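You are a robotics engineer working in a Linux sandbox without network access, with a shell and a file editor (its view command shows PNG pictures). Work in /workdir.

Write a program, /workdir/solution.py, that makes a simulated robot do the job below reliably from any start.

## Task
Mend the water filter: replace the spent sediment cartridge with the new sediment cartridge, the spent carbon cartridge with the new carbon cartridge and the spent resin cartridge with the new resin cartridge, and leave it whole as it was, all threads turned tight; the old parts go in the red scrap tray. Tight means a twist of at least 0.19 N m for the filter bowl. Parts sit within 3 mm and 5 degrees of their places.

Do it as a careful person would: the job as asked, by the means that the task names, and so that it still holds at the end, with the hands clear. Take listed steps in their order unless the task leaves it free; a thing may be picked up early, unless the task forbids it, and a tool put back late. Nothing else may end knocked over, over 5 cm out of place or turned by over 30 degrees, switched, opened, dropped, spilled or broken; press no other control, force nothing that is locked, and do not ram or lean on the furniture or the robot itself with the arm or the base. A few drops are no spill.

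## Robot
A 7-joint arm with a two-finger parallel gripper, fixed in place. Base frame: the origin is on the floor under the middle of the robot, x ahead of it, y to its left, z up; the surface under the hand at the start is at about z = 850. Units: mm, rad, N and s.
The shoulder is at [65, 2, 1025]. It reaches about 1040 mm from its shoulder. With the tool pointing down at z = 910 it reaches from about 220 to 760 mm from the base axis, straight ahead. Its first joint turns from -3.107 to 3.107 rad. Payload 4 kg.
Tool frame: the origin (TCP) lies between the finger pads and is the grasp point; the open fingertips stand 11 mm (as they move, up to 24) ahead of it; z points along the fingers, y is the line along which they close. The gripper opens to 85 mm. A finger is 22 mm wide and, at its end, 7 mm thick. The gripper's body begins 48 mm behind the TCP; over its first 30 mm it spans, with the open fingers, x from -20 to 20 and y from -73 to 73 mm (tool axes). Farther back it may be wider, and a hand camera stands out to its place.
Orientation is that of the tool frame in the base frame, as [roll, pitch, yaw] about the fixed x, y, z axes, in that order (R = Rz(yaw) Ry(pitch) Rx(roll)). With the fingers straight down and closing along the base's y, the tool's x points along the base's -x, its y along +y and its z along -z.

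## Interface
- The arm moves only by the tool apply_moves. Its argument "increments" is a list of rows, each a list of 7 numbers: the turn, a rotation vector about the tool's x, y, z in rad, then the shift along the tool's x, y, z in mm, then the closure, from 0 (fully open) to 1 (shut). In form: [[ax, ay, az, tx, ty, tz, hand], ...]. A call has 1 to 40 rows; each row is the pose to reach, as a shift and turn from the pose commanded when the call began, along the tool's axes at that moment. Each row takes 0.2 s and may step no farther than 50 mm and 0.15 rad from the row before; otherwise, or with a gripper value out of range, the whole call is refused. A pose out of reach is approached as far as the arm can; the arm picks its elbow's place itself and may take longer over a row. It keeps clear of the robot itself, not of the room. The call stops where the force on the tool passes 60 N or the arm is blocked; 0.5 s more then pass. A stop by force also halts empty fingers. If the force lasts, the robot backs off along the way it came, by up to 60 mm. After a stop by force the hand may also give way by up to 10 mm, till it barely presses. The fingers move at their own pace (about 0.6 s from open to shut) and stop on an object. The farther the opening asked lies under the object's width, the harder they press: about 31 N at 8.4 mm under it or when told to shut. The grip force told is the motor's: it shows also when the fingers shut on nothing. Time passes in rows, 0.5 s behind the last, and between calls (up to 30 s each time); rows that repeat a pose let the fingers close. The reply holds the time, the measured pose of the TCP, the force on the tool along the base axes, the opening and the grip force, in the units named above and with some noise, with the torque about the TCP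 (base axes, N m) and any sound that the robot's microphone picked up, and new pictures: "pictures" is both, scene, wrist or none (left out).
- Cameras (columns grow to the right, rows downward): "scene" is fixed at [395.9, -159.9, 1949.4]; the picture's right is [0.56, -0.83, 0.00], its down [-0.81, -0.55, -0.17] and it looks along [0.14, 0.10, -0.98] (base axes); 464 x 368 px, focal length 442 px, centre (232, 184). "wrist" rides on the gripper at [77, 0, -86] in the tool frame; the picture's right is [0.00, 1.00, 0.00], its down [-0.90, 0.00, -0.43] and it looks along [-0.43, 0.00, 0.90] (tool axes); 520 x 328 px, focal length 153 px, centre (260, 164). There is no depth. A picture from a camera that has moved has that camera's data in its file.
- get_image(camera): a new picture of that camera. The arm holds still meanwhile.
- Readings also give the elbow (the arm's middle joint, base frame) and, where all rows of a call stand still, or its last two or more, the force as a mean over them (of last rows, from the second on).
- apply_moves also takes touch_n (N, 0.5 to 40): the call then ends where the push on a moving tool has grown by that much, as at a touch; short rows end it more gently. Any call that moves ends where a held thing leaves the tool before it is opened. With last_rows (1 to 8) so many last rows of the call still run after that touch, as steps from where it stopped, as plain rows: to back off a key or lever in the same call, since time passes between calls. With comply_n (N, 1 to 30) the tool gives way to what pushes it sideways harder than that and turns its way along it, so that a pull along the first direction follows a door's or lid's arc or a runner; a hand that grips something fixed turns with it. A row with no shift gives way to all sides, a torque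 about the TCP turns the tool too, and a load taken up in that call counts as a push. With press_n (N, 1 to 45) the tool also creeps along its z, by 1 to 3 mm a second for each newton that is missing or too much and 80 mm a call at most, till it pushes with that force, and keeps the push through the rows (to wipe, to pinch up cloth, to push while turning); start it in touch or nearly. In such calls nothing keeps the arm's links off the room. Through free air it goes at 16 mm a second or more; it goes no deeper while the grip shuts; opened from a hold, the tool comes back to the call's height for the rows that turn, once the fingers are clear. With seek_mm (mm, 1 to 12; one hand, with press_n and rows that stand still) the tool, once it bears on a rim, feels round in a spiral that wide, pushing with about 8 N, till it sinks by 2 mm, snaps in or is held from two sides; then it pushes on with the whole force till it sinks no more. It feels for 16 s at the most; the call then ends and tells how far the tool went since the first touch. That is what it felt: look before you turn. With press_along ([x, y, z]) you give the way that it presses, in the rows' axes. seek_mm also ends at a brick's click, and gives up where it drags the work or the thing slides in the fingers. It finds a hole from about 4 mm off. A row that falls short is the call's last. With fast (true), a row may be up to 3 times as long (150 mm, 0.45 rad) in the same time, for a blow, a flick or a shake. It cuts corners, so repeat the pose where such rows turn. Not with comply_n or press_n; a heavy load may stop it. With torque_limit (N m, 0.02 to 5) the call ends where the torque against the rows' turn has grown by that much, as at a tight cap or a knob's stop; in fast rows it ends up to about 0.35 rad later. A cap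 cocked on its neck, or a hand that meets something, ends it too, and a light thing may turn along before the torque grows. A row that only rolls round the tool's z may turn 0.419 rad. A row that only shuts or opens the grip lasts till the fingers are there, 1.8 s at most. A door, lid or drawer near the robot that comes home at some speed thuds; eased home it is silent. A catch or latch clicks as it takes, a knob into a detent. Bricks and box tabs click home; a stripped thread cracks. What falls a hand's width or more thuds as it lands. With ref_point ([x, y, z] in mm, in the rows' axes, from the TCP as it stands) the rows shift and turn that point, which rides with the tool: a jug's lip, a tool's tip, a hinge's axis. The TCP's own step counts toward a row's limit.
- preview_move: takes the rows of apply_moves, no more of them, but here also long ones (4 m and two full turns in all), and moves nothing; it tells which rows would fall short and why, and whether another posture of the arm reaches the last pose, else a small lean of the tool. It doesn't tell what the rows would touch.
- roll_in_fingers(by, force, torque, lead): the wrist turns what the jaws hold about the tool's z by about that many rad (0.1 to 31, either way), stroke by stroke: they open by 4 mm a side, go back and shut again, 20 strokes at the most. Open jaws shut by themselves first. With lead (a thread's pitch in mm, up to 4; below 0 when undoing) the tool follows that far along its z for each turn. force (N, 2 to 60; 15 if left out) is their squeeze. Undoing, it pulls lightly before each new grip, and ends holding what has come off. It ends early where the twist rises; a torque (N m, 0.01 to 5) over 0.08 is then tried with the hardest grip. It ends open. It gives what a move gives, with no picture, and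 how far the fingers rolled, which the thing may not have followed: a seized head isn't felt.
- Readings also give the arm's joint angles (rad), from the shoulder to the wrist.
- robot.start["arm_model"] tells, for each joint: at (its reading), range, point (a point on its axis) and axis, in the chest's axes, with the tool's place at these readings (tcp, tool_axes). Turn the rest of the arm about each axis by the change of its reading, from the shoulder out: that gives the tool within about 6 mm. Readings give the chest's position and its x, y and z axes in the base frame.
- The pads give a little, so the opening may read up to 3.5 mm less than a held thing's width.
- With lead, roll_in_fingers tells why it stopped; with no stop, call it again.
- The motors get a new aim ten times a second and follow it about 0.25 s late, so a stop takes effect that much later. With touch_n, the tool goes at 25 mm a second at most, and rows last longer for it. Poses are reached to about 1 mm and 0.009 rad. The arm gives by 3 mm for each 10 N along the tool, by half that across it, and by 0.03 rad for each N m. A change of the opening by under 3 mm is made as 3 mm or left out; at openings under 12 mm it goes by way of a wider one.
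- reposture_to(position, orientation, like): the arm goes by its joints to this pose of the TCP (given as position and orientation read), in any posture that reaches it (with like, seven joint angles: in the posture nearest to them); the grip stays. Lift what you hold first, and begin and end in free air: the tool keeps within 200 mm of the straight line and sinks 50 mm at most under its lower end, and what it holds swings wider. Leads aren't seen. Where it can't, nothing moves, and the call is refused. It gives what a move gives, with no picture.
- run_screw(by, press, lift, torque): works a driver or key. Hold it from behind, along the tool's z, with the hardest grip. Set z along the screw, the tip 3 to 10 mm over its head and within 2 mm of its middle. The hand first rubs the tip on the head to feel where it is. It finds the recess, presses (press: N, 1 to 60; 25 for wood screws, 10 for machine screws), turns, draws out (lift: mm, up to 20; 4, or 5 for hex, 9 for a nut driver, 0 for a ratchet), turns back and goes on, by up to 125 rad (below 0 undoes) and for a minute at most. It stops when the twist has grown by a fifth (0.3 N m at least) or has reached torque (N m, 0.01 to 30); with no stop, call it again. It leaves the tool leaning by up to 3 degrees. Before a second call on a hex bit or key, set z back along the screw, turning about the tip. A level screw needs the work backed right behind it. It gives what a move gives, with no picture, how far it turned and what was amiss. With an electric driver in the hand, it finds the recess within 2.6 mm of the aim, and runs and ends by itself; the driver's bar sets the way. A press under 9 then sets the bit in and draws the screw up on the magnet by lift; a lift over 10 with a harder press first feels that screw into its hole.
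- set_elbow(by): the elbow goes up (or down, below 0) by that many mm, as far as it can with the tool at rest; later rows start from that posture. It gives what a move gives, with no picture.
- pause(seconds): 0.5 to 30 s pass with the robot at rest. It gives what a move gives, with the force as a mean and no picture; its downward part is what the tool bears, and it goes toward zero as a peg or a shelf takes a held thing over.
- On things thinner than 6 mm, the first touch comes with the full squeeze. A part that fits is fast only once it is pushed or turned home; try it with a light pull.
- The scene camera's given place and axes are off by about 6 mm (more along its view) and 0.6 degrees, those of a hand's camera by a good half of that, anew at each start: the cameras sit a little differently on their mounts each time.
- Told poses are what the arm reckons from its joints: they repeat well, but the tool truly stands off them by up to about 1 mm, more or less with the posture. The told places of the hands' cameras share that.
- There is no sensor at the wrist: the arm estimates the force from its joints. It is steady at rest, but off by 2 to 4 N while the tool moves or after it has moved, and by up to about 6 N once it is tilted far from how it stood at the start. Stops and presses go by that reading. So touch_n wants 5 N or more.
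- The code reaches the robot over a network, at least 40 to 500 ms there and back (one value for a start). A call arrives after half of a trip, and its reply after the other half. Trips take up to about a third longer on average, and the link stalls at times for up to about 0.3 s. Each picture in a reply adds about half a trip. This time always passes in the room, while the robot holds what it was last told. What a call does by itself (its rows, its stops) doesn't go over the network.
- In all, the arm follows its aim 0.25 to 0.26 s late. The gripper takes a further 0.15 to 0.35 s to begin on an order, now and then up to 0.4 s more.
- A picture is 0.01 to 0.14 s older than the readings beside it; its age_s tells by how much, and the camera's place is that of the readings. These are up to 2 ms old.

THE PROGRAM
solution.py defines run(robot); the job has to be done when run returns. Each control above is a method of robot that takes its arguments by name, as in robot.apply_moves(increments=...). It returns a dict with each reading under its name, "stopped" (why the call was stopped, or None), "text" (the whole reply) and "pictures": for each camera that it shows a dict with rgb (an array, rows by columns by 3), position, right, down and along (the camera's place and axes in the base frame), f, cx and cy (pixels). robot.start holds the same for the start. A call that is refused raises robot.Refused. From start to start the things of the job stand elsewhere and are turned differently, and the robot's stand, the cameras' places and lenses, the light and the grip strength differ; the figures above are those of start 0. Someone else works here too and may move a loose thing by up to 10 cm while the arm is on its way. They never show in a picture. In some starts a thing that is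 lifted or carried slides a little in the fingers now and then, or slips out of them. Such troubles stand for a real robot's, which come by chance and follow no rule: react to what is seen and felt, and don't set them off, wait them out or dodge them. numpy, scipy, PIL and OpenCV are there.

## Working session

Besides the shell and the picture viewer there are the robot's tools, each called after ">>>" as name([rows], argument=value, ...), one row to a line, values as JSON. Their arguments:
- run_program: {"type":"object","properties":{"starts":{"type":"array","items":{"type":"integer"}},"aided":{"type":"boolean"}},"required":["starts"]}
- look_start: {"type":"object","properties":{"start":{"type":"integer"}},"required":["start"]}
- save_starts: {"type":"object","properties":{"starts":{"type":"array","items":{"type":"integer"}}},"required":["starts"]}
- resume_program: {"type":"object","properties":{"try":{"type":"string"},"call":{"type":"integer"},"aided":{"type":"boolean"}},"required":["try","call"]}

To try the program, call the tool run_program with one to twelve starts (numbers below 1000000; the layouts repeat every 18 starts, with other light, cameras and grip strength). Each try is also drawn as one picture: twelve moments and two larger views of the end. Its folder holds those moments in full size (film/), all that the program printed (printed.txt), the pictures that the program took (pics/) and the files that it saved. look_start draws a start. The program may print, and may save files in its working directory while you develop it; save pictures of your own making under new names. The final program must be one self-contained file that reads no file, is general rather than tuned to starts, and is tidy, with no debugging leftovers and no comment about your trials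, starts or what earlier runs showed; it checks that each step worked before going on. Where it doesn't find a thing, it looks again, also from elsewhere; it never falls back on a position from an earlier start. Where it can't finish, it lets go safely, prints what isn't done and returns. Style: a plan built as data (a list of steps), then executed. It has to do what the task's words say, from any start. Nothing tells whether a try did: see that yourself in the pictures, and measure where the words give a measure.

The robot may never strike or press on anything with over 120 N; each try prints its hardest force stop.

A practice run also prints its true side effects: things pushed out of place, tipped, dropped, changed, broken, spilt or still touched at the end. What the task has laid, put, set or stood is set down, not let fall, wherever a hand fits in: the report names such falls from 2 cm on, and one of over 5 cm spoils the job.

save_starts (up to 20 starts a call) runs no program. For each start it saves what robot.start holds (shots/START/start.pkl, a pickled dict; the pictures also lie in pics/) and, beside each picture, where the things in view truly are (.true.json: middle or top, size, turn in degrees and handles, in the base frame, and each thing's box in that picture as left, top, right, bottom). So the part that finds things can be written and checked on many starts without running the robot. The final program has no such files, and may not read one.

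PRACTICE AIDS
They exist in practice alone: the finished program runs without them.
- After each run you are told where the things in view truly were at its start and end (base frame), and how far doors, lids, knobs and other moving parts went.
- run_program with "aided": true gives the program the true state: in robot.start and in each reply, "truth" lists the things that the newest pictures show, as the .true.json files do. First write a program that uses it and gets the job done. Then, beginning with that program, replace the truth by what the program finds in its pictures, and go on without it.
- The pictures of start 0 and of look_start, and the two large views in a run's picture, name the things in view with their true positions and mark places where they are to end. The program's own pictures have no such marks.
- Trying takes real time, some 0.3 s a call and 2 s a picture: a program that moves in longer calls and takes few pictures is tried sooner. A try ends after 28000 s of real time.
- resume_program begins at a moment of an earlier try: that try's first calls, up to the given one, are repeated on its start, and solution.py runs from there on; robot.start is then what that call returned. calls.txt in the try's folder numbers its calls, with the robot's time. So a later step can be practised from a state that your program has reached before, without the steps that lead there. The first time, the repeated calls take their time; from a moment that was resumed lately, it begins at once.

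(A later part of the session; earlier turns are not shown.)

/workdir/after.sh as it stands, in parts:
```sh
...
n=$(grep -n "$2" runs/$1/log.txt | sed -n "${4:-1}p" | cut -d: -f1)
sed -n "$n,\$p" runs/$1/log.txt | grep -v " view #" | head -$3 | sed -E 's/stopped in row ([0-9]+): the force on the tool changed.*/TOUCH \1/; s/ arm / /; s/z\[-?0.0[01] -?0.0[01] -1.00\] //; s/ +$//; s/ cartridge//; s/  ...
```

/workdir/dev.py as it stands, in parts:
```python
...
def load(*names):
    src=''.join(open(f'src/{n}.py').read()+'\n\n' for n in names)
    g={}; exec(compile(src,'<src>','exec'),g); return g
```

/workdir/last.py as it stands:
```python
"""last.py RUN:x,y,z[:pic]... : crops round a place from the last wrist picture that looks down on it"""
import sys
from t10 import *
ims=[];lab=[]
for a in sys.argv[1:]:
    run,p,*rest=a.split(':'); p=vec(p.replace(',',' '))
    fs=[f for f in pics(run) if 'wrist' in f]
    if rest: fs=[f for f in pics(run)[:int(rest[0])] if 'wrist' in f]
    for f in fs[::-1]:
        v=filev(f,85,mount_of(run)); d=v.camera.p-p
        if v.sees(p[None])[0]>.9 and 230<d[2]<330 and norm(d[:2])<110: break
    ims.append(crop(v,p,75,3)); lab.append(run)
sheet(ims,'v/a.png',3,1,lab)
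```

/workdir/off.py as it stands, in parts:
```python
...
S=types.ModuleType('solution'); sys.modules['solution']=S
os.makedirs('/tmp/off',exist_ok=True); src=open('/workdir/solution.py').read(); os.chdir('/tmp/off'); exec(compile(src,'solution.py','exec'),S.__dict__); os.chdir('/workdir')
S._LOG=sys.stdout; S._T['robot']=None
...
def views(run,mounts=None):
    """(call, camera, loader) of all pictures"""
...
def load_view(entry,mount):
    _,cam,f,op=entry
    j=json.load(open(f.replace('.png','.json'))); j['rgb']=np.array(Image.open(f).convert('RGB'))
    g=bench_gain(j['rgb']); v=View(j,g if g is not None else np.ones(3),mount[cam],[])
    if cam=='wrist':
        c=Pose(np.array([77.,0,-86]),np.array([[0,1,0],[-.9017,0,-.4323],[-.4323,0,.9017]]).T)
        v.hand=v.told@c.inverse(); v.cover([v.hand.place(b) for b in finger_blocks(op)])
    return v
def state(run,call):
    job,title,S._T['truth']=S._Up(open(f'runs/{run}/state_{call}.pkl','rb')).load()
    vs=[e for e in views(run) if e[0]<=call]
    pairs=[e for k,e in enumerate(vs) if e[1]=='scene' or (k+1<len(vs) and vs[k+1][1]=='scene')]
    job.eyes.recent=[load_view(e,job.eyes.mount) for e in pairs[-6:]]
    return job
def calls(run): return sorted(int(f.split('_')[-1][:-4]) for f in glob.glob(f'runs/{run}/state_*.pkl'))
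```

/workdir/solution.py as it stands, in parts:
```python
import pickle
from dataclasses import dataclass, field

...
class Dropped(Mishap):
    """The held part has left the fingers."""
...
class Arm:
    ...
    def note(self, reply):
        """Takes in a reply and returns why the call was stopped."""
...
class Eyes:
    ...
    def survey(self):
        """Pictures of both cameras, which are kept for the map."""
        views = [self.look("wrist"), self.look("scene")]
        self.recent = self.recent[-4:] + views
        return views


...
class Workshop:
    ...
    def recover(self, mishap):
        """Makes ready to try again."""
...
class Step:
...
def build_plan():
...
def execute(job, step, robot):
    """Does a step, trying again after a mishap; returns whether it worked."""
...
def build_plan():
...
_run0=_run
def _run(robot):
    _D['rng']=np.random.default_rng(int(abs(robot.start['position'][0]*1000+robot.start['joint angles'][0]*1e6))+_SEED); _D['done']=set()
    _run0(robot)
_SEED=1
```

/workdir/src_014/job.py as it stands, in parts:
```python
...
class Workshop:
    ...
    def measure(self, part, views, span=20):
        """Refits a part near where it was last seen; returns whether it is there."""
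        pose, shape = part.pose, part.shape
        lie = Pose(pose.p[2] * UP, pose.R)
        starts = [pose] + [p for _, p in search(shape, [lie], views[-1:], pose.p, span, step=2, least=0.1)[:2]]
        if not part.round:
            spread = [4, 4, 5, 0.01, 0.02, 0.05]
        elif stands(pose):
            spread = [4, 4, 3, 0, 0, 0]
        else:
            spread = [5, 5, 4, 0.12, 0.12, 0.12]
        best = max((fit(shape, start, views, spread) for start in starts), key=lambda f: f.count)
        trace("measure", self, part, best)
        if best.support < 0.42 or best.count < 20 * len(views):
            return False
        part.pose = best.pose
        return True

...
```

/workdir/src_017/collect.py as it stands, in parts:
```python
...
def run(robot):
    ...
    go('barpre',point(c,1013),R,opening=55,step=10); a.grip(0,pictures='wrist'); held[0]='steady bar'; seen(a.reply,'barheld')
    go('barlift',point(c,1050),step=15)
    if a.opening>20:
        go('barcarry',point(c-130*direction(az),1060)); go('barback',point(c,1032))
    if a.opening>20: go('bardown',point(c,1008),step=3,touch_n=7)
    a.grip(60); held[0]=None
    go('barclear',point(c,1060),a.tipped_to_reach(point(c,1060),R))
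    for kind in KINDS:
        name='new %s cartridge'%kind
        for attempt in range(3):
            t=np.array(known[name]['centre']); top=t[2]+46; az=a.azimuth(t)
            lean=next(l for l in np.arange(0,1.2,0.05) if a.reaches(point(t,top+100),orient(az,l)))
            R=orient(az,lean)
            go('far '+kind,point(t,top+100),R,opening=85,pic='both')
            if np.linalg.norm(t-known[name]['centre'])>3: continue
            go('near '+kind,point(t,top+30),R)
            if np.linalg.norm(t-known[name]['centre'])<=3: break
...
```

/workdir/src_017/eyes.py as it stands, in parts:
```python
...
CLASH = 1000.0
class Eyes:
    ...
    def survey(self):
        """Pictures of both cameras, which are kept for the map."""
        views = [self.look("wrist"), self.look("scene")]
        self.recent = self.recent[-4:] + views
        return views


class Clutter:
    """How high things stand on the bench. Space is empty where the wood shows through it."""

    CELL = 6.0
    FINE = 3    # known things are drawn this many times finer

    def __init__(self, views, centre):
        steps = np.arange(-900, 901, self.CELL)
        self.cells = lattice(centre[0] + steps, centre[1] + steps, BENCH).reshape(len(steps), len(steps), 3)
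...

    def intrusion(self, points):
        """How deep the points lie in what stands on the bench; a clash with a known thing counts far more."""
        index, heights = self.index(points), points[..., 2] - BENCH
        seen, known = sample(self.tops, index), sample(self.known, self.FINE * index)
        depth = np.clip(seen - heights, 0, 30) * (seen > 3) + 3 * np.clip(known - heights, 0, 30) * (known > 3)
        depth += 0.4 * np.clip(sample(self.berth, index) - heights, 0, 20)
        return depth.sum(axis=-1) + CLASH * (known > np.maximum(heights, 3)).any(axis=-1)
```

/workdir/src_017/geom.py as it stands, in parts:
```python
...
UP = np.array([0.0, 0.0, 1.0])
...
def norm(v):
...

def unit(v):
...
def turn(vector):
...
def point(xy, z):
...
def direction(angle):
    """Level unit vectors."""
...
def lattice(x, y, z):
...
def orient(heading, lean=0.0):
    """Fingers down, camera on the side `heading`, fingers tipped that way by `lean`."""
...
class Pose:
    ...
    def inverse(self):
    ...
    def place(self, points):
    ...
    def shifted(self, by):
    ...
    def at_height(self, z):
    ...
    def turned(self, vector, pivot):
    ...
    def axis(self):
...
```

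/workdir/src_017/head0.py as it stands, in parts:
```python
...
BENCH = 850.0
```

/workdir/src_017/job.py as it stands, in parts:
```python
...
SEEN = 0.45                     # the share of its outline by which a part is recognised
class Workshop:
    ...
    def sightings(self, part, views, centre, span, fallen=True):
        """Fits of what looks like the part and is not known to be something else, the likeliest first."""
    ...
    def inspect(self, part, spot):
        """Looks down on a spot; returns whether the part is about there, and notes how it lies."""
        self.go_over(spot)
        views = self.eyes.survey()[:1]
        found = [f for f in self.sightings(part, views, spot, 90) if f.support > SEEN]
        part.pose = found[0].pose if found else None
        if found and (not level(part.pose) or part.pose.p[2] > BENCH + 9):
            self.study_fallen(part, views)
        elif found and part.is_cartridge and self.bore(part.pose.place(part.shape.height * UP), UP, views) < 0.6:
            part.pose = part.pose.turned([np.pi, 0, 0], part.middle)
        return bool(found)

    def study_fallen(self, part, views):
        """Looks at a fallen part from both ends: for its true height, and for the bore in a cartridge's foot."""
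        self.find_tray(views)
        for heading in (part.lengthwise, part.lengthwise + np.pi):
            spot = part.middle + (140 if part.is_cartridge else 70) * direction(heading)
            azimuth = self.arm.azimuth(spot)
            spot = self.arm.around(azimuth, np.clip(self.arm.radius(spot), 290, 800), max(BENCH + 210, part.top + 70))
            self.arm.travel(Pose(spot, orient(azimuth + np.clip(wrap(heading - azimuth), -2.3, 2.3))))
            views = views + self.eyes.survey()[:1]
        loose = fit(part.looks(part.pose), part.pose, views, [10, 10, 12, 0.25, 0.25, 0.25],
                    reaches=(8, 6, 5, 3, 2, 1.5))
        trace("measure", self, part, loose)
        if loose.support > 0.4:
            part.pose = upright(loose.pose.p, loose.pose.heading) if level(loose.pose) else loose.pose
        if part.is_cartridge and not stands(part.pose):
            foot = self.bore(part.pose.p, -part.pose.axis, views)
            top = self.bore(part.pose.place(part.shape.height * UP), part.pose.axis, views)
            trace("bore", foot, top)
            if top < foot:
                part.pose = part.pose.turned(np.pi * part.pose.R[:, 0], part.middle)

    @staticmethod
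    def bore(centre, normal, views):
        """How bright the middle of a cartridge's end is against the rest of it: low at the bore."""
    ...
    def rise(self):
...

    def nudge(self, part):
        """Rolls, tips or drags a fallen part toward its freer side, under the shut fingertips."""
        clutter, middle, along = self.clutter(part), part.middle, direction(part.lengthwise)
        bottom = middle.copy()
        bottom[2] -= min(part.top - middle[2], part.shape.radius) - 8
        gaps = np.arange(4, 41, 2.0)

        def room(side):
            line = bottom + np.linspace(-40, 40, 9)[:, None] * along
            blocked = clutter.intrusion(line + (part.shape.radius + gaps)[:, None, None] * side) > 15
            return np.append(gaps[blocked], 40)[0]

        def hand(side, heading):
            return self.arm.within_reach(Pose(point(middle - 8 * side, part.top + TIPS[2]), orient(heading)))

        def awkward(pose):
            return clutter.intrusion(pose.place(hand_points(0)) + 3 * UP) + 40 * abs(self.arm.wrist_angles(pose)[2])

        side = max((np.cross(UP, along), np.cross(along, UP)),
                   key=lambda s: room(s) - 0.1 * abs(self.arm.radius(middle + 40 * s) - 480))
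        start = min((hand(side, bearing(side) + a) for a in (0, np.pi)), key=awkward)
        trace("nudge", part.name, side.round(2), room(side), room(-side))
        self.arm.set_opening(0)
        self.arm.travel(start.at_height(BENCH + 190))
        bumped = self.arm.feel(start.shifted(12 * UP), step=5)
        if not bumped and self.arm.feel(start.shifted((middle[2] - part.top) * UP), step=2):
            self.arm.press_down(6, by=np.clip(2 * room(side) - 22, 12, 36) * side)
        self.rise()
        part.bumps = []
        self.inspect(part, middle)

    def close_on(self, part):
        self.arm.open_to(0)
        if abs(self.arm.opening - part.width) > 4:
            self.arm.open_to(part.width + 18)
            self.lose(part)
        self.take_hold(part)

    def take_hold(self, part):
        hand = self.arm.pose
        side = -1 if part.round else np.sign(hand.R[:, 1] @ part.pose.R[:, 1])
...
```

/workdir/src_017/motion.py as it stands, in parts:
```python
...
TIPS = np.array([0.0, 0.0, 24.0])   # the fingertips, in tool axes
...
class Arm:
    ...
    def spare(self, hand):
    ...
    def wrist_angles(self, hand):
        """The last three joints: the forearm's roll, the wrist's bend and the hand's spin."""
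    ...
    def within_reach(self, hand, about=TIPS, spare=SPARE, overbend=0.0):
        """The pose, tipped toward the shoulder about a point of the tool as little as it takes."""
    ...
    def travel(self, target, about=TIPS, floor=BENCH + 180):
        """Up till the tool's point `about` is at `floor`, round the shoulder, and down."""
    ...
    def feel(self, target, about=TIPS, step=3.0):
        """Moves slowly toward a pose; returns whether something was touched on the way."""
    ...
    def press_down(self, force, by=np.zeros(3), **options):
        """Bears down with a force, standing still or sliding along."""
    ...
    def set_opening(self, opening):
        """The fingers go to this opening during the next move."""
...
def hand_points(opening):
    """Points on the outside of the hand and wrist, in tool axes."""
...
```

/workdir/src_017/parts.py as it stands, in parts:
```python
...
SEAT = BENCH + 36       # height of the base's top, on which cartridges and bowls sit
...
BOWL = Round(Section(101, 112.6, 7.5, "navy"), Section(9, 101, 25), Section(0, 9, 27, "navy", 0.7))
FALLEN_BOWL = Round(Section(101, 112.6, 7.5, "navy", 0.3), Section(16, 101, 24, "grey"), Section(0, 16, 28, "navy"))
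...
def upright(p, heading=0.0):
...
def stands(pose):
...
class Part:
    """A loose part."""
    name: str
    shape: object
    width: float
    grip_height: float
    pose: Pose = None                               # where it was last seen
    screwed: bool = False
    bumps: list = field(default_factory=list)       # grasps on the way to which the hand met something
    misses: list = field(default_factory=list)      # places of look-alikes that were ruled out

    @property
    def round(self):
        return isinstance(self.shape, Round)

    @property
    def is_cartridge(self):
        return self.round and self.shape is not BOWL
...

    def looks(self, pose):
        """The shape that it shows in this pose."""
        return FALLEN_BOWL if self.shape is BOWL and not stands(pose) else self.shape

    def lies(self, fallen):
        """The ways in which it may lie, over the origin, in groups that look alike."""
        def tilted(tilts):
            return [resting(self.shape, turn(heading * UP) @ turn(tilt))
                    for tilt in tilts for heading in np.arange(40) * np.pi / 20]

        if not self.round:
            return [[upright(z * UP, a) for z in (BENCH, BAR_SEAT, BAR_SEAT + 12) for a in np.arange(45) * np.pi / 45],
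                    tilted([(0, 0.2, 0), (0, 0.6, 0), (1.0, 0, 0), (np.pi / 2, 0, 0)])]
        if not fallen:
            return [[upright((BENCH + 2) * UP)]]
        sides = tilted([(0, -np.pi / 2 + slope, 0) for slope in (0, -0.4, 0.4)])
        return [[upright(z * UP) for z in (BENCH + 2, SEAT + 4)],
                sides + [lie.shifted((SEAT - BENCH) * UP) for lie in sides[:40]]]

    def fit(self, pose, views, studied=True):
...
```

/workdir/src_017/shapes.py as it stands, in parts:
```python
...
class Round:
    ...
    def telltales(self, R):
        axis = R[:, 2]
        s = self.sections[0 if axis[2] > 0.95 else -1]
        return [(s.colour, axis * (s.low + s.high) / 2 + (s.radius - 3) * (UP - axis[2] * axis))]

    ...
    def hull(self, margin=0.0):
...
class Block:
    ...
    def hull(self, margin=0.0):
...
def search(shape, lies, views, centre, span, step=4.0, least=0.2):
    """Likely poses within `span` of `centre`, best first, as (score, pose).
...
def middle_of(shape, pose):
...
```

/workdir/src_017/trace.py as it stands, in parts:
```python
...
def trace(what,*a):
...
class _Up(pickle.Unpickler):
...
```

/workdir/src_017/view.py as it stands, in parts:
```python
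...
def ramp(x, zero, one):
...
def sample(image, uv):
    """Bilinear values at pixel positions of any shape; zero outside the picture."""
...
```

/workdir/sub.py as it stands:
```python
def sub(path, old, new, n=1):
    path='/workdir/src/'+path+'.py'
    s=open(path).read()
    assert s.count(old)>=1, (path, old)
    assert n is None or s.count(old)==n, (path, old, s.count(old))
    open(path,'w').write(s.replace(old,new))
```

```bash
cd /workdir && n=$(grep -n "TEST DROP" runs/020_start25/log.txt | tail -1 | cut -d: -f1); sed -n "$n,\$p" runs/020_start25/log.txt | grep -v "view #" | grep -v "arm #.*\] *$" | sed -E 's/ q\[[^]]*\]//; s/stopped in row ([0-9]+): the force on the tool changed.*/TOUCH \1/; s/ cartridge//; s/ M-?[0-9.]+//' | head -24 | cut -c1-210; python3 last.py 020_start25:626,-235,938 020_start5:690,-127,869 020_start21:700,-151,868 020_start8:596,-237,867
```

```text
 398.2 mishap TEST DROP ('spent', False)
 398.2 step ===== put the spent resin in the scrap tray @213
 401.8 filter 0.97 156 [613.2 -161.7 885.9] h90.0 chg [0.2 -0.2 -0.1] ['[0.2 0.3]']
 406.3 tray 0.95 156 [512.8 -427.8 850.0] h93.5
 409.9 sightings spent resin | 0.45/0.59 [640 -237 885][-0.8 -0.1 0.6] | 0.37/0.46 [615 503 888][0.1 0.9 -0.3] | 0.34/0.72 [397 114 905][-0.5 -0.9 -0.2] TRUE [([624.0, -230.0, 938.0], 25)]
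 421.3 sightings spent resin | 0.32/0.61 [637 -217 935] | 0.23/0.50 [604 -218 867][0.1 1.0 -0.0] | 0.21/0.42 [623 -208 900] TRUE [([624.0, -230.0, 938.0], 25)]
 421.3 tray 0.98 167 [513.0 -427.3 850.0] h93.6
 431.8 measure spent resin 0.38 99 [644.0 -233.6 883.8] ax[-0.100 0.193 0.976]  ERR[15.4 5.3 -9.3] tilt25
 431.8 grasp spent resin 353 [636.6 -217.1 973.4] ax[0.000 0.000 -1.000] [0.00 1.46 -1.20]
 436.5 measure spent resin 0.47 51 [635.3 -218.0 888.7] h0.0  ERR[11.3 12.0 -3.3] tilt25
 440.0 measure spent resin 0.35 38 [635.5 -218.2 888.3] h0.0  ERR[11.5 11.8 -3.7] tilt25
 440.0 mishap the spent resin is not where it was
 440.0 step ===== put the spent resin in the scrap tray @238
 445.9 tray 0.94 154 [513.2 -428.1 850.0] h93.8
 449.8 sightings spent resin | 0.40/0.59 [651 -241 886][-0.9 -0.3 -0.4] | 0.37/0.55 [635 -216 937] | 0.33/0.72 [398 114 905][-0.5 -0.9 -0.2] TRUE [([624.0, -230.0, 938.0], 25)]
 462.6 sightings spent resin | 0.34/0.59 [637 -217 935] | 0.25/0.52 [602 -213 868][-0.1 -1.0 -0.2] | 0.22/0.42 [623 -208 901] TRUE [([624.0, -230.0, 938.0], 25)]
 462.6 tray 0.93 155 [513.1 -427.2 850.0] h93.7
 473.2 measure spent resin 0.37 98 [643.5 -232.7 885.0] ax[-0.096 0.181 0.979]  ERR[15.1 5.7 -7.9] tilt25
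 473.2 grasp spent resin 426 [636.6 -217.2 973.2] ax[0.000 0.000 -1.000] [0.00 1.46 -1.20]
 477.9 measure spent resin 0.46 50 [635.6 -217.0 888.2] h0.0  ERR[11.6 13.0 -3.8] tilt25
 481.4 measure spent resin 0.45 49 [634.8 -220.3 887.9] h0.0  ERR[10.8 9.7 -4.1] tilt25
 485.1 measure spent resin 0.34 35 [633.8 -221.8 886.4] h0.0  ERR[9.8 8.2 -5.6] tilt25
 485.1 mishap the spent resin is not where it was
 485.1 step ===== put the spent resin in the scrap tray @264
```

View /workdir/v/a.png

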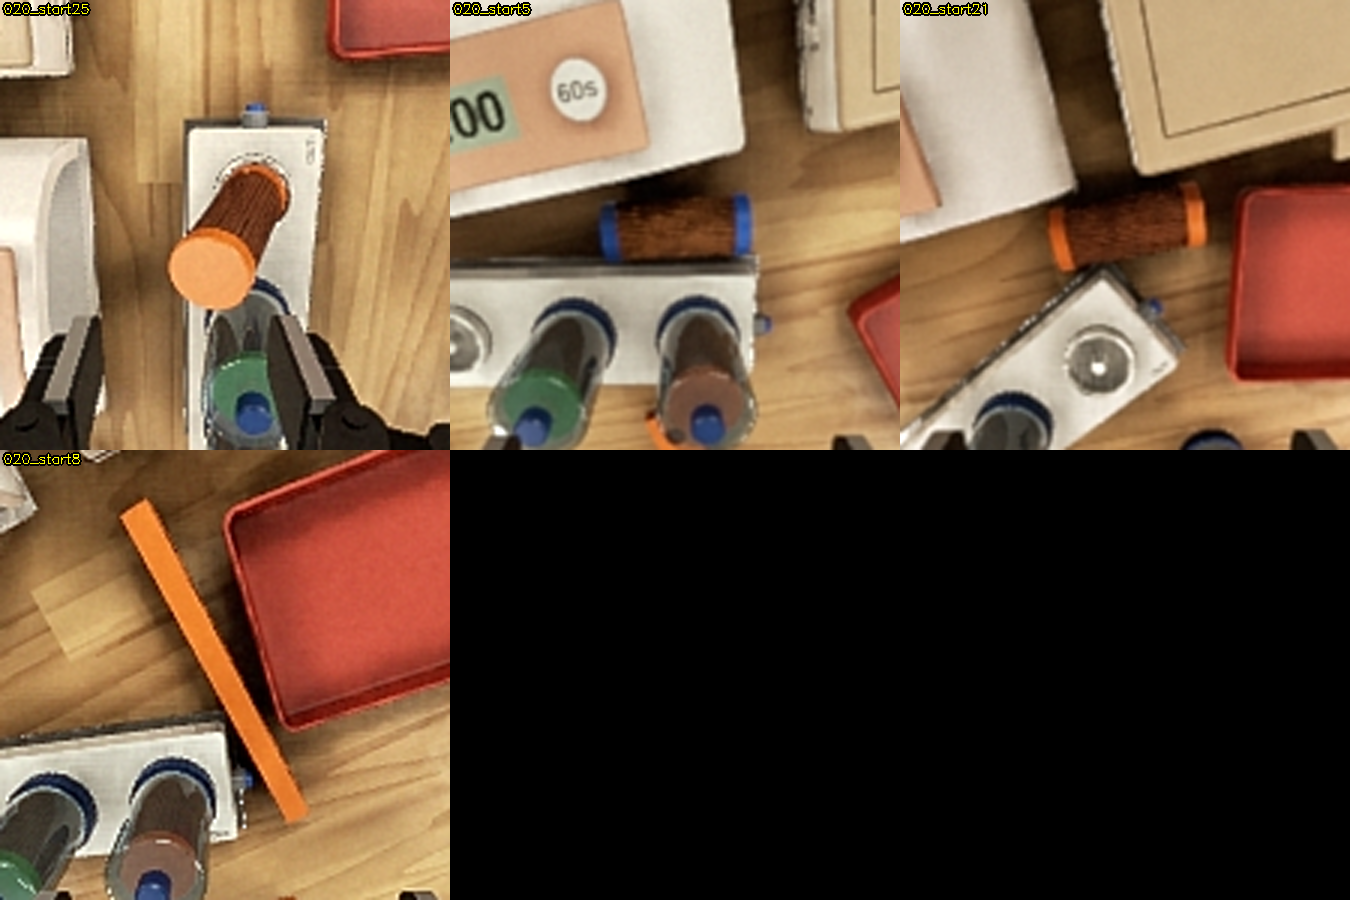

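```bash
cd /workdir && cat > e3.py <<'E'
from sub import sub
import re
s=open('/workdir/src/job.py').read()
a=s.index('    def nudge(self, part):'); b=s.index('    def close_on(self, part):')
new='''    def nudge(self, part):
        """Works a fallen part free with the shut fingertips."""
        clutter, middle = self.clutter(part), part.middle
        self.arm.set_opening(0)
        self.tip_over(part, clutter) or self.drag(part, clutter)
        self.rise()
        part.bumps = []
        if self.inspect(part, middle) and norm(part.middle - middle) > 8:
            part.pulls = []

    def fingertips(self, part, clutter, tips, by):
        """The shut hand's best pose to move its fingertips from a point by a shift, as (cost, hand)."""
        def cost(hand):
            points = hand.place(hand_points(0)) + 3 * UP
            return (np.mean([clutter.intrusion(points + s * by) for s in (0, 0.5, 1)])
                    + 15 * abs(self.arm.wrist_angles(hand)[2]) + 10 * max(4 - self.arm.spare(hand.shifted(by)), 0))

        hands = [self.arm.within_reach(Pose(tips + TIPS, orient(part.lengthwise + a))) for a in np.arange(4) * np.pi / 2]
        return min(((cost(hand), hand) for hand in hands), key=lambda h: h[0])

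    def tip_over(self, part, clutter):
        """Pushes the bar over if it stands on its edge with room beside it; returns whether it did."""
        if part.round or abs(part.pose.R[2, 1]) < 0.8:
            return False
        options = []
        for side in (part.pose.axis * [1, 1, 0], -part.pose.axis * [1, 1, 0]):
            cost, hand = self.fingertips(part, clutter, point(part.middle - 27 * side, part.top - 9), 40 * side)
            options.append((cost + clutter.depth(part.footprint() + 24 * side), hand, side))
        cost, hand, side = min(options, key=lambda option: option[0])
        trace("nudge", "tip", cost, side.round(2))
        if cost > 150:
            return False
        self.arm.travel(hand.at_height(BENCH + 190))
        if self.arm.feel(hand, step=5):
            return False
        self.arm.feel(hand.shifted(40 * side), step=3)
        return True

    def drag(self, part, clutter):
        """Presses on a part and slides or rolls it to where it leaves more room for the fingers."""
        along = direction(part.lengthwise)
        across, options = np.cross(UP, along), []
        grasps = np.array([Pose(point(part.middle + x * along, BENCH + 28), orient(part.lengthwise + a)).place(
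            hand_points(part.width + 20)) for x in (-20, 0, 20) for a in (0, np.pi)])
        for x, y, _ in lattice((-75, -35, 0, 35, 75), (-17, 0, 17) if part.round else (-45, -20, 0, 20, 45), 0):
            shift, rolled = x * along + y * across, y * across * part.round
            cost = clutter.depth(grasps + shift).min() + 0.3 * norm(shift) + CLASH * (x == y == 0)
            cost += np.mean([clutter.depth(part.footprint() + s * shift) for s in (0.25, 0.5, 0.75, 1)])
            cost += sum(300 * ramp(unit(shift) @ pull, 0.6, 1) for pull in part.pulls)
            for aside in (0, -25, 25):
                tips = point(part.middle + aside * along - rolled / 2, part.top)
                awkward, hand = self.fingertips(part, clutter, tips, shift + rolled)
                options.append((cost + awkward + abs(aside), hand, shift + rolled))
        cost, hand, by = min(options, key=lambda option: option[0])
        trace("nudge", part.name, round(cost), by.round(), hand.p.round(), hand.heading)
        part.pulls.append(unit(by))
        self.arm.travel(hand.at_height(BENCH + 190))
        if self.arm.feel(hand.shifted(30 * UP), step=5):
            return
        if self.arm.feel(hand.shifted((part.middle[2] - part.top) * UP), step=2.5):
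            self.arm.press_down(6, by=by, touch_n=15)

'''
open('/workdir/src/job.py','w').write(s[:a]+new+s[b:])
sub('job','''        self.tip_over(part, clutter) or self.drag(part, clutter)
''','''        if not self.tip_over(part, clutter):
            self.rise()
            self.drag(part, clutter)
''')
sub('job','''        part.bumps = []
        self.arm.set_opening(0)
        self.arm.load_width''','''        part.bumps, part.pulls = [], []
        self.arm.set_opening(0)
        self.arm.load_width''')
sub('eyes','''    def intrusion(self, points):
        """How deep the points lie in what stands on the bench; a clash with a known thing counts far more."""
        index, heights = self.index(points), points[..., 2] - BENCH
        seen, known = sample(self.tops, index), sample(self.known, self.FINE * index)
        depth = np.clip(seen - heights, 0, 30) * (seen > 3) + 3 * np.clip(known - heights, 0, 30) * (known > 3)
        depth += 0.4 * np.clip(sample(self.berth, index) - heights, 0, 20)
        return depth.sum(axis=-1) + CLASH * (known > np.maximum(heights, 3)).any(axis=-1)
''','''    def depth(self, points):
        """How deep the points lie, all told, in what stands on the bench."""
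        index, heights = self.index(points), np.maximum(points[..., 2] - BENCH, 3)
        seen = np.clip(sample(self.tops, index) - heights, 0, 30)
        near = np.clip(sample(self.berth, index) - heights, 0, 20)
        known = np.clip(sample(self.known, self.FINE * index) - heights, 0, 30)
        return (seen + 0.4 * near + 3 * known).sum(axis=-1)

    def intrusion(self, points):
        """The same, but a clash with a known thing counts far more."""
        known = sample(self.known, self.FINE * self.index(points))
        return self.depth(points) + CLASH * (known > np.maximum(points[..., 2] - BENCH, 3)).any(axis=-1)
''')
sub('parts','''    misses: list = field(default_factory=list)      # places''','''    pulls: list = field(default_factory=list)       # directions in which it would not be dragged
    misses: list = field(default_factory=list)      # places''')
sub('parts','''    def looks(self, pose):''','''    def footprint(self):
        """Points of a fallen part, a little above the bench."""
        axes = turn(self.lengthwise * UP)
        length, width, _ = abs((self.pose.place(self.shape.hull()) - self.middle) @ axes).max(axis=0) - 3
        return Pose(point(self.middle, BENCH + 12), axes).place(lattice(np.linspace(-length, length, 9), (-width, width), 0))

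    def looks(self, pose):''')
sub('parts','''        return [[upright(z * UP) for z in (BENCH + 2, SEAT + 4)],
''','''        leaning = [lie.shifted((SEAT - BENCH) * UP) for lie in tilted([(0, 0.25, 0), (0, 0.45, 0)])[::2]]
        return [[upright(z * UP) for z in (BENCH + 2, SEAT + 4)], leaning,
''')
sub('parts','''        if stands(pose):
            return [(Pose(self.grip_height * UP, orient(0, lean)).inverse(), 60 * lean)''','''        if pose.axis[2] > 0.8:
            return [(Pose(self.grip_height * UP, orient(0, lean)).inverse(), 60 * lean)''')
sub('parts','''        return FALLEN_BOWL if self.shape is BOWL and not stands(pose) else self.shape''','''        return FALLEN_BOWL if self.shape is BOWL and pose.axis[2] < 0.8 else self.shape''')
sub('shapes','''self.sections[0 if axis[2] > 0.95 else -1]''','''self.sections[0 if axis[2] > 0.8 else -1]''')
sub('job','''            self.study_fallen(part, views)
        elif found and part.is_cartridge and self.bore(part.pose.place(part.shape.height * UP), UP, views) < 0.6:
            part.pose = part.pose.turned([np.pi, 0, 0], part.middle)
        return bool(found)

    def study_fallen(self, part, views):
        """Looks at a fallen part from both ends: for its true height, and for the bore in a cartridge's foot."""
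''','''            views = self.study_fallen(part, views)
        if found and part.is_cartridge:
            self.tell_ends_apart(part, views)
        return bool(found)

    def study_fallen(self, part, views):
        """Looks at a fallen part from both ends and fits it afresh; returns all the views."""
''')
sub('job','''        if part.is_cartridge and not stands(part.pose):
            foot = self.bore(part.pose.p, -part.pose.axis, views)
            top = self.bore(part.pose.place(part.shape.height * UP), part.pose.axis, views)
            trace("bore", foot, top)
            if top < foot:
                part.pose = part.pose.turned(np.pi * part.pose.R[:, 0], part.middle)
''','''        return views

    def tell_ends_apart(self, part, views):
        """A cartridge's foot is the end with the bore."""
        pose = part.pose
        foot = 0.6 if pose.axis[2] > 0.8 else self.bore(pose.p, -pose.axis, views)
        top = self.bore(pose.place(part.shape.height * UP), pose.axis, views)
        trace("bore", foot, top)
        if top < foot:
            part.pose = pose.turned(np.pi * pose.R[:, 0], part.middle)
''')
E
python3 e3.py; python3 build.py; cat > t15.py <<'E'
from off import *
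run='020_start25'; job=state(run,213); part=job.spent['resin']; part.pose=None; part.misses=[]; job.held=None
S._T['truth']=[dict(name=part.name,centre=[624,-230,938],tilt=25)]
vs=[e for e in views(run) if 213<e[0]<238]
for e in vs[:9]:
    v=load_view(e,job.eyes.mount); t=time.time(); print(e[:2],end=' '); job.sightings(part,[v],np.array([624,-230,938.]),90); print('   %.1fs'%(time.time()-t))
E
python3 t15.py | cut -c1-200
```

```text
1998 lines
(216, 'wrist')    0.0 sightings spent resin cartridge | 0.97/0.97 [629 -222 937][0.2 0.2 1.0] | 0.46/0.65 [637 -215 937] | 0.37/0.62 [644 -207 939][-0.2 -0.2 1.0] TRUE [([624, -230, 938], 25)]
   0.7s
(219, 'wrist')    0.0 sightings spent resin cartridge | 0.59/0.67 [594 -247 936][-0.4 -0.2 0.9] | 0.45/0.52 [648 -228 885][-0.8 -0.4 0.3] | 0.41/0.45 [639 -222 935][-0.2 0.0 1.0] TRUE [([624, -230, 93
   1.1s
(220, 'scene')    0.0 sightings spent resin cartridge | 0.65/0.65 [626 -228 935][0.1 0.1 1.0] | 0.45/0.78 [647 -219 937][-0.3 0.1 1.0] | 0.26/0.66 [628 -195 937][0.2 -0.5 0.8] TRUE [([624, -230, 938],
   0.8s
(223, 'wrist')    0.0 sightings spent resin cartridge | 0.54/0.59 [653 -204 935][-0.3 -0.3 0.9] | 0.46/0.49 [605 -242 935][-0.4 0.1 0.9] | 0.45/0.60 [640 -238 884][-0.8 -0.1 0.6] TRUE [([624, -230, 93
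   1.0s
(224, 'scene')    0.0 sightings spent resin cartridge | 0.66/0.66 [626 -228 935][0.1 0.1 1.0] | 0.46/0.79 [647 -219 937][-0.3 0.1 1.0] | 0.25/0.65 [629 -195 937][0.2 -0.5 0.8] TRUE [([624, -230, 938],
   0.8s
(226, 'wrist')    0.0 sightings spent resin cartridge | 0.88/0.95 [628 -212 936][0.2 -0.1 1.0] | 0.39/0.45 [624 -244 934][0.2 0.0 1.0] | 0.38/0.66 [646 -201 938][-0.2 -0.4 0.9] TRUE [([624, -230, 938]
   0.8s
(227, 'scene')    0.0 sightings spent resin cartridge | 0.85/0.87 [627 -224 935][0.2 0.2 1.0] | 0.35/0.60 [652 -218 936][-0.4 0.0 0.9] | 0.26/0.53 [628 -196 936][0.2 -0.5 0.8] TRUE [([624, -230, 938],
   0.6s
(229, 'wrist')    0.0 sightings spent resin cartridge | 0.14/0.44 [643 -236 901] | 0.05/0.20 [671 -223 934][0.3 0.0 1.0] TRUE [([624, -230, 938], 25)]
   0.2s
(230, 'scene')    0.0 sightings spent resin cartridge | 0.15/0.28 [647 -202 934][0.1 0.2 1.0] | 0.14/0.32 [710 -153 935][0.1 0.3 0.9] | 0.04/0.16 [706 -157 898] TRUE [([624, -230, 938], 25)]
   0.3s
```

```bash
cd /workdir && cat > e4.py <<'E'
from sub import sub
sub('job','''        loose = fit(part.looks(part.pose), part.pose, views, [10, 10, 12, 0.25, 0.25, 0.25],
                    reaches=(8, 6, 5, 3, 2, 1.5))
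''','''        starts = [part.pose] + [found.pose for found in self.sightings(part, views, part.middle, 50)[:6]]
        loose = max((fit(part.looks(pose), pose, views, [10, 10, 12, 0.25, 0.25, 0.25], reaches=(8, 6, 5, 3, 2, 1.5))
                     for pose in starts), key=lambda f: f.count * f.support)
''')
E
python3 e4.py; python3 build.py; cat > t15.py <<'E'
from off import *
def study(run,name,pick=None):
    """re-does the multi-view fit of each study in a run"""
    lines=open(f'runs/{run}/log.txt').read().split('\n'); vs=views(run); cs=calls(run); last=0; n=0
    for i,l in enumerate(lines):
        w=l.split()
        if len(w)>2 and w[1] in('arm','view') and w[2][0]=='#': last=int(w[2][1:])
        m=re.search(r' measure ([a-z ]*) ([\d.]+) (\d+) \[([^]]*)\].*ERR\[([^]]*)\] tilt(\d+)',l)
        if m and ' scene ' in lines[i-1] and (name is None or name in m.group(1)):
            k=[j for j in range(i) if ' sightings ' in lines[j]][-1]
            tr=re.findall(r'\(\[([^]]*)\], (\d+)\)',lines[k])
            if not tr: continue
            job=state(run,max(c for c in cs if c<=last)); part=[p for p in job.parts if p.name==m.group(1)][0]; job.held=None; part.pose=None; part.misses=[]
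            three=[load_view(e,job.eyes.mount) for e in vs if e[0]<=last and e[1]=='wrist'][-3:] if 0 else [load_view(e,job.eyes.mount) for e in [e for e in vs if e[0]<=last and e[1]=='wrist'][-3:]]
            c=np.array(tr[0][0].split(','),float); S.trace=lambda *a:None
            f=[f for f in job.sightings(part,three[:1],c,90) if f.support>SEEN]
            if not f: print(run,w[0],'none'); continue
            part.pose=f[0].pose; t=time.time()
            starts=[part.pose]+[x.pose for x in job.sightings(part,three,part.middle,50)[:6]]
            fits=[fit(part.looks(p),p,three,[10,10,12,.25,.25,.25],reaches=(8,6,5,3,2,1.5)) for p in starts]
            b=max(fits,key=lambda f:f.count*f.support)
            print(run[4:],w[0],part.name[:12],'old %s ERR[%s]'%(m.group(2),m.group(5)),'| new %.2f'%b.support,(middle_of(part.shape,b.pose)-c).round(),'tilt %.0f/%s'%(np.degrees(np.arccos(b.pose.axis[2])),tr[0][1]),'%.1fs'%(time.time()-t))
            n+=1
            if pick and n>=pick: break
if __name__=='__main__':
    study('020_start25','spent',3); study('020_start5','spent',2)
    for r in ('18','20','30','40'): study('020_start'+r,None,4)
E
python3 t15.py | cut -c1-200
```

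```text
1999 lines
start25 431.8 spent resin  old 0.38 ERR[15.4 5.3 -9.3] | new 0.50 [23. 28.  5.] tilt 26/25 1.7s
start25 473.2 spent resin  old 0.37 ERR[15.1 5.7 -7.9] | new 0.53 [  1. -14.  -3.] tilt 19/25 1.8s
start25 518.0 spent resin  old 0.37 ERR[14.7 5.2 -8.5] | new 0.90 [ 0. -1. -1.] tilt 26/25 1.8s
020_start5 316.4 none
start5 345.9 spent sedime old 0.27 ERR[-1.5 -1.2 -15.6] | new 0.40 [ 1. -1. -3.] tilt 123/122 0.8s
020_start5 375.6 none
start5 405.1 spent sedime old 0.27 ERR[-0.2 0.2 -16.1] | new 0.35 [-4. -6. -4.] tilt 123/122 0.8s
start18 107.8 steady bar old 0.91 ERR[-0.2 0.3 0.0] | new 0.91 [-0.  0.  0.] tilt 1/0 4.1s
020_start18 323.0 none
start18 387.2 resin bowl old 0.71 ERR[-0.1 -0.6 -1.0] | new 0.71 [-0. -1. -1.] tilt 91/92 1.1s
start18 513.2 spent resin  old 0.80 ERR[0.5 1.0 1.0] | new 0.79 [1. 1. 1.] tilt 109/109 2.4s
start18 583.1 new resin ca old 0.64 ERR[-0.8 0.8 0.0] | new 0.66 [-1.  1.  0.] tilt 89/89 1.3s
start20 197.3 carbon bowl old 0.81 ERR[0.5 1.4 -0.6] | new 0.81 [ 0.  1. -1.] tilt 91/92 1.3s
start20 288.5 spent carbon old 0.76 ERR[0.8 0.9 0.1] | new 0.80 [1. 1. 0.] tilt 85/93 1.2s
start20 398.9 carbon bowl old 0.65 ERR[-0.6 2.0 -0.7] | new 0.65 [-1.  2. -1.] tilt 90/89 1.4s
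start30 249.4 sediment bow old 0.71 ERR[-0.8 0.8 0.2] | new 0.71 [-1.  1.  0.] tilt 91/92 1.3s
start30 310.2 sediment bow old 0.67 ERR[0.1 0.6 -0.3] | new 0.68 [ 0.  1. -0.] tilt 92/92 1.1s
start30 483.7 new sediment old 0.75 ERR[0.1 -0.0 0.6] | new 0.75 [ 0. -0.  1.] tilt 91/90 0.8s
start30 548.6 new sediment old 0.78 ERR[-0.1 0.9 0.6] | new 0.81 [-0.  1.  1.] tilt 90/90 0.8s
start40 198.0 resin bowl old 0.63 ERR[0.4 0.1 -0.2] | new 0.63 [ 0.  0. -0.] tilt 124/124 1.9s
start40 233.4 resin bowl old 0.68 ERR[0.5 0.1 0.7] | new 0.68 [1. 0. 1.] tilt 123/123 1.7s
start40 265.2 resin bowl old 0.68 ERR[-0.5 1.1 -0.1] | new 0.68 [-1.  1. -0.] tilt 92/92 1.5s
start40 296.4 resin bowl old 0.73 ERR[-0.1 0.4 -0.4] | new 0.73 [-0.  0. -0.] tilt 91/92 1.5s
```

```bash
cd /workdir && cat > e5.py <<'E'
from sub import sub
sub('job','''        starts = [part.pose] + [found.pose for found in self.sightings(part, views, part.middle, 50)[:6]]
''','''        starts = [part.pose] + [found.pose for found in self.sightings(part, views, part.middle, 50)[:4]]
        if part.round and stands(part.pose):
            top = part.pose.place(part.shape.height * UP)
            starts += [part.pose.turned(0.35 * axis, top) for axis in direction(np.arange(8) * np.pi / 4)]
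''')
sub('parts','''        leaning = [lie.shifted((SEAT - BENCH) * UP) for lie in tilted([(0, 0.25, 0), (0, 0.45, 0)])[::2]]
        return [[upright(z * UP) for z in (BENCH + 2, SEAT + 4)], leaning,
''','''        return [[upright(z * UP) for z in (BENCH + 2, SEAT + 4)],
''')
E
python3 e5.py; python3 build.py; python3 - <<'E'
s=open('/workdir/t15.py').read()
s=s.replace("part.middle,50)[:6]]\n","part.middle,50)[:4]]\n            if part.round and stands(part.pose): starts+=[part.pose.turned(0.35*a,part.pose.place(part.shape.height*UP)) for a in direction(np.arange(8)*np.pi/4)]\n")
s=s.replace("study('020_start25','spent',3); study('020_start5','spent',2)\n    for r in ('18','20','30','40'): study('020_start'+r,None,4)","study('020_start25','spent',7)")
open('/workdir/t15.py','w').write(s)
E
python3 t15.py | cut -c1-200; grep -n "step" runs/020_start{5,8,21,25,33,34}/log.txt | grep -v "find\|calib" | awk -F'step =====' '{print $1 $2}' | sed -E 's/runs.020_//; s/.log.txt:[0-9]+://' | cut -c1-90 | awk '{k=$1; c[k]++; if (c[k]<=7) print}' | grep -i "bar off\|spent" 
```

```text
2001 lines
start25 431.8 spent resin  old 0.38 ERR[15.4 5.3 -9.3] | new 0.85 [ 0. -1. -1.] tilt 26/25 1.6s
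start25 473.2 spent resin  old 0.37 ERR[15.1 5.7 -7.9] | new 0.87 [ 0. -1. -1.] tilt 26/25 1.6s
start25 518.0 spent resin  old 0.37 ERR[14.7 5.2 -8.5] | new 0.89 [ 0. -1. -1.] tilt 26/25 1.6s
start25 570.1 spent resin  old 0.37 ERR[15.7 5.5 -8.4] | new 0.88 [ 0. -1. -1.] tilt 26/25 1.6s
start25 624.6 spent resin  old 0.42 ERR[16.0 5.9 -8.5] | new 0.86 [ 0. -1. -1.] tilt 26/25 1.5s
start25 683.7 spent resin  old 0.47 ERR[8.6 2.1 -5.3] | new 0.90 [-0. -1. -1.] tilt 23/22 1.5s
start25 733.2 spent resin  old 0.44 ERR[16.3 4.4 -0.2] | new 0.84 [-0. -1. -1.] tilt 21/20 1.6s
start5  28.9  take the steady bar off @18
start5 231.8  put the spent sediment cartridge in the scrap tray @137
start5 255.3  put the spent sediment cartridge in the scrap tray @153
start5 281.9  put the spent sediment cartridge in the scrap tray @174
start51251.1  put the spent sediment cartridge in the scrap tray @646
start51514.2  put the spent sediment cartridge in the scrap tray @772
start8  30.1  take the steady bar off @18
start8  49.9  take the steady bar off @30
start8 347.7  take the steady bar off @167
start8 618.0  take the steady bar off @290
start8 897.2  take the steady bar off @415
start81172.0  take the steady bar off @538
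start81452.4  take the steady bar off @663
start81730.5  take the steady bar off @787
start21  34.3  take the steady bar off @19
start21 274.4  put the spent resin cartridge in the scrap tray @142
start21 299.4  put the spent resin cartridge in the scrap tray @157
start21 348.4  put the spent resin cartridge in the scrap tray @181
start25  32.2  take the steady bar off @18
start25 372.9  put the spent resin cartridge in the scrap tray @197
start25 398.2  put the spent resin cartridge in the scrap tray @213
start33  29.6  take the steady bar off @18
start33  48.7  take the steady bar off @30
start33 317.7  put the spent resin cartridge in the scrap tray @180
start33 342.4  put the spent resin cartridge in the scrap tray @196
start34  37.1  take the steady bar off @19
start34  60.7  take the steady bar off @31
start34 416.3  take the steady bar off @167
start34 738.0  take the steady bar off @288
start341061.2  take the steady bar off @409
start341382.9  take the steady bar off @530
start341705.1  take the steady bar off @651
start342028.0  take the steady bar off @772
```

```bash
cd /workdir && cat > build.py <<'E'
"""build.py | build.py final | build.py [resume RUN:CALL[:NSTEPS] ...] [extra pieces]"""
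import sys,re,base64
args=sys.argv[1:]
names=['head0','geom','view','shapes','motion','eyes','parts','goals','job']
src='\n\n\n'.join(open(f'src/{n}.py').read().strip('\n') for n in names)+'\n'
if 'final' in args:
    src=re.sub(r'^ *trace\(.*\)\n','',src,flags=re.M).replace('import pickle\n','')
else:
    src+='\n\n'+open('src/trace.py').read()
    if args[:1]==['resume']:
        cases=[]
        for a in [a for a in args if ':' in a]:
            run,call,n=(a.split(':')+['1'])[:3]
            clock=[float(l.split()[1]) for l in open(f'runs/{run}/calls.txt') if l.split()[0]==call][0]
            cases.append((clock,int(call),int(n),base64.b64encode(open(f'runs/{run}/state_{call}.pkl','rb').read())))
        src+=f'''
def _run(robot):
    import base64
    _,call,n,blob=min({cases!r},key=lambda c:abs(c[0]-robot.start['clock']))
    _T['robot']=robot; _N[0]=call+1
    job,title,_T['truth']=_Up(_io.BytesIO(base64.b64decode(blob))).load()
    for p in job.parts: p.pulls=[]; p.bumps=getattr(p,'bumps',[])
    job.arm.note(robot.pause(seconds=0.5))
    if job.held and not job.arm.load_width: job.recover(Dropped('x'))
    else: job.rise(); job.eyes.survey()
    plan=build_plan(); k=[s.title for s in plan].index(title)
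    for step in plan[k:k+n]:
        if not execute(job,Step(step.title,step.action,step.arguments,3),robot): print('FAILED',step.title); break
'''
        args=[a for a in args[1:] if ':' not in a]
    for extra in args: src+='\n\n'+open(f'src/{extra}.py').read()
open('solution.py','w').write(src); compile(src,'solution.py','exec'); print(len(src.split('\n')),'lines')
E
head -3 runs/020_start5/calls.txt; python3 build.py resume 020_start5:153 020_start8:30 020_start21:157 020_start25:213 020_start34:31
```

```text
1 7.8 s reposture_to
2 9.3 s apply_moves
3 9.4 s get_image
2014 lines
```

>>> resume_program(try="020_start8", call=30, aided=true)

```text
start 8: the program ran to its end; ended at 954 s after 383 calls; force stops 0; side effects: none; picture: runs/021_start8/film.png
truly, at the start (base frame, mm): water filter base middle [566.0, -97.0, 876.0], turned -106.0 degrees; new sediment cartridge middle [548.0, 317.0, 901.0], turned -36.0 degrees; new carbon cartridge middle [685.0, 150.0, 896.0], turned 27.0 degrees; new resin cartridge middle [494.0, 123.0, 896.0], turned 74.0 degrees; steady bar middle [566.0, -97.0, 995.0], turned -106.0 degrees; filter bowl middle [589.0, -18.0, 943.0], turned -106.0 degrees; filter bowl middle [566.0, -97.0, 943.0], turned -106.0 degrees; filter bowl middle [543.0, -176.0, 943.0], turned -106.0 degrees; spent sediment cartridge middle [589.0, -18.0, 932.0], turned -106.0 degrees; spent carbon cartridge middle [566.0, -97.0, 932.0], turned -106.0 degrees; spent resin cartridge middle [543.0, -176.0, 932.0], turned -106.0 degrees; red scrap tray top [605.0, -365.0, 854.0], turned -95.0 degrees; toilet roll middle [285.0, -10.0, 900.0], turned -77.0 degrees; guest soap middle [285.0, 190.0, 862.0], turned -88.0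 degrees; empty shampoo bottle middle [385.0, -190.0, 907.0], turned -93.0 degrees; amber shade middle [345.0, 310.0, 857.0], turned -89.0 degrees
truly, at the end (base frame, mm): water filter base middle [566.0, -97.0, 876.0], turned -106.0 degrees; new sediment cartridge middle [548.0, 317.0, 901.0], turned -36.0 degrees; new carbon cartridge middle [685.0, 150.0, 896.0], turned 27.0 degrees; new resin cartridge middle [494.0, 123.0, 896.0], turned 74.0 degrees; steady bar middle [612.0, -258.0, 867.0], turned 176.0 degrees; filter bowl middle [589.0, -18.0, 943.0], turned -106.0 degrees; filter bowl middle [566.0, -97.0, 943.0], turned -106.0 degrees; filter bowl middle [543.0, -176.0, 943.0], turned -106.0 degrees; spent sediment cartridge middle [589.0, -18.0, 932.0], turned -106.0 degrees; spent carbon cartridge middle [566.0, -97.0, 932.0], turned -106.0 degrees; spent resin cartridge middle [543.0, -176.0, 932.0], turned -106.0 degrees; red scrap tray top [608.0, -371.0, 854.0], turned -94.0 degrees; uv sanitizer lid middle [799.0, -330.0, 922.0], turned to -0.0 degrees (shut 0.0, open 105.0); nail lamp start button middle [767.0, -101.0, 958.0], slid to -0.0 (shut 0.0, open 3.0); uv sanitizer middle [800.0, -330.0, 882.0], turned -90.0 degrees; red scrap tray middle [608.0, -371.0, 865.0], turned -94.0 degrees
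truly, parts that move: nail lamp start button slides from 0 (shut) to 3 (open) mm: -0 at the start, -0 to -0 on the way, -0 at the end; uv sanitizer start button slides from 0 (shut) to 3 (open) mm: -0 at the start, -0 to -0 on the way, -0 at the end; uv sanitizer lid turns from 0 (shut) to 105 (open) degrees: -0 at the start, -0 to -0 on the way, -0 at the end
take the steady bar off: the steady bar does not get to its place
take the steady bar off: the steady bar does not get to its place
take the steady bar off: the steady bar does not get to its place
FAILED take the steady bar off
```

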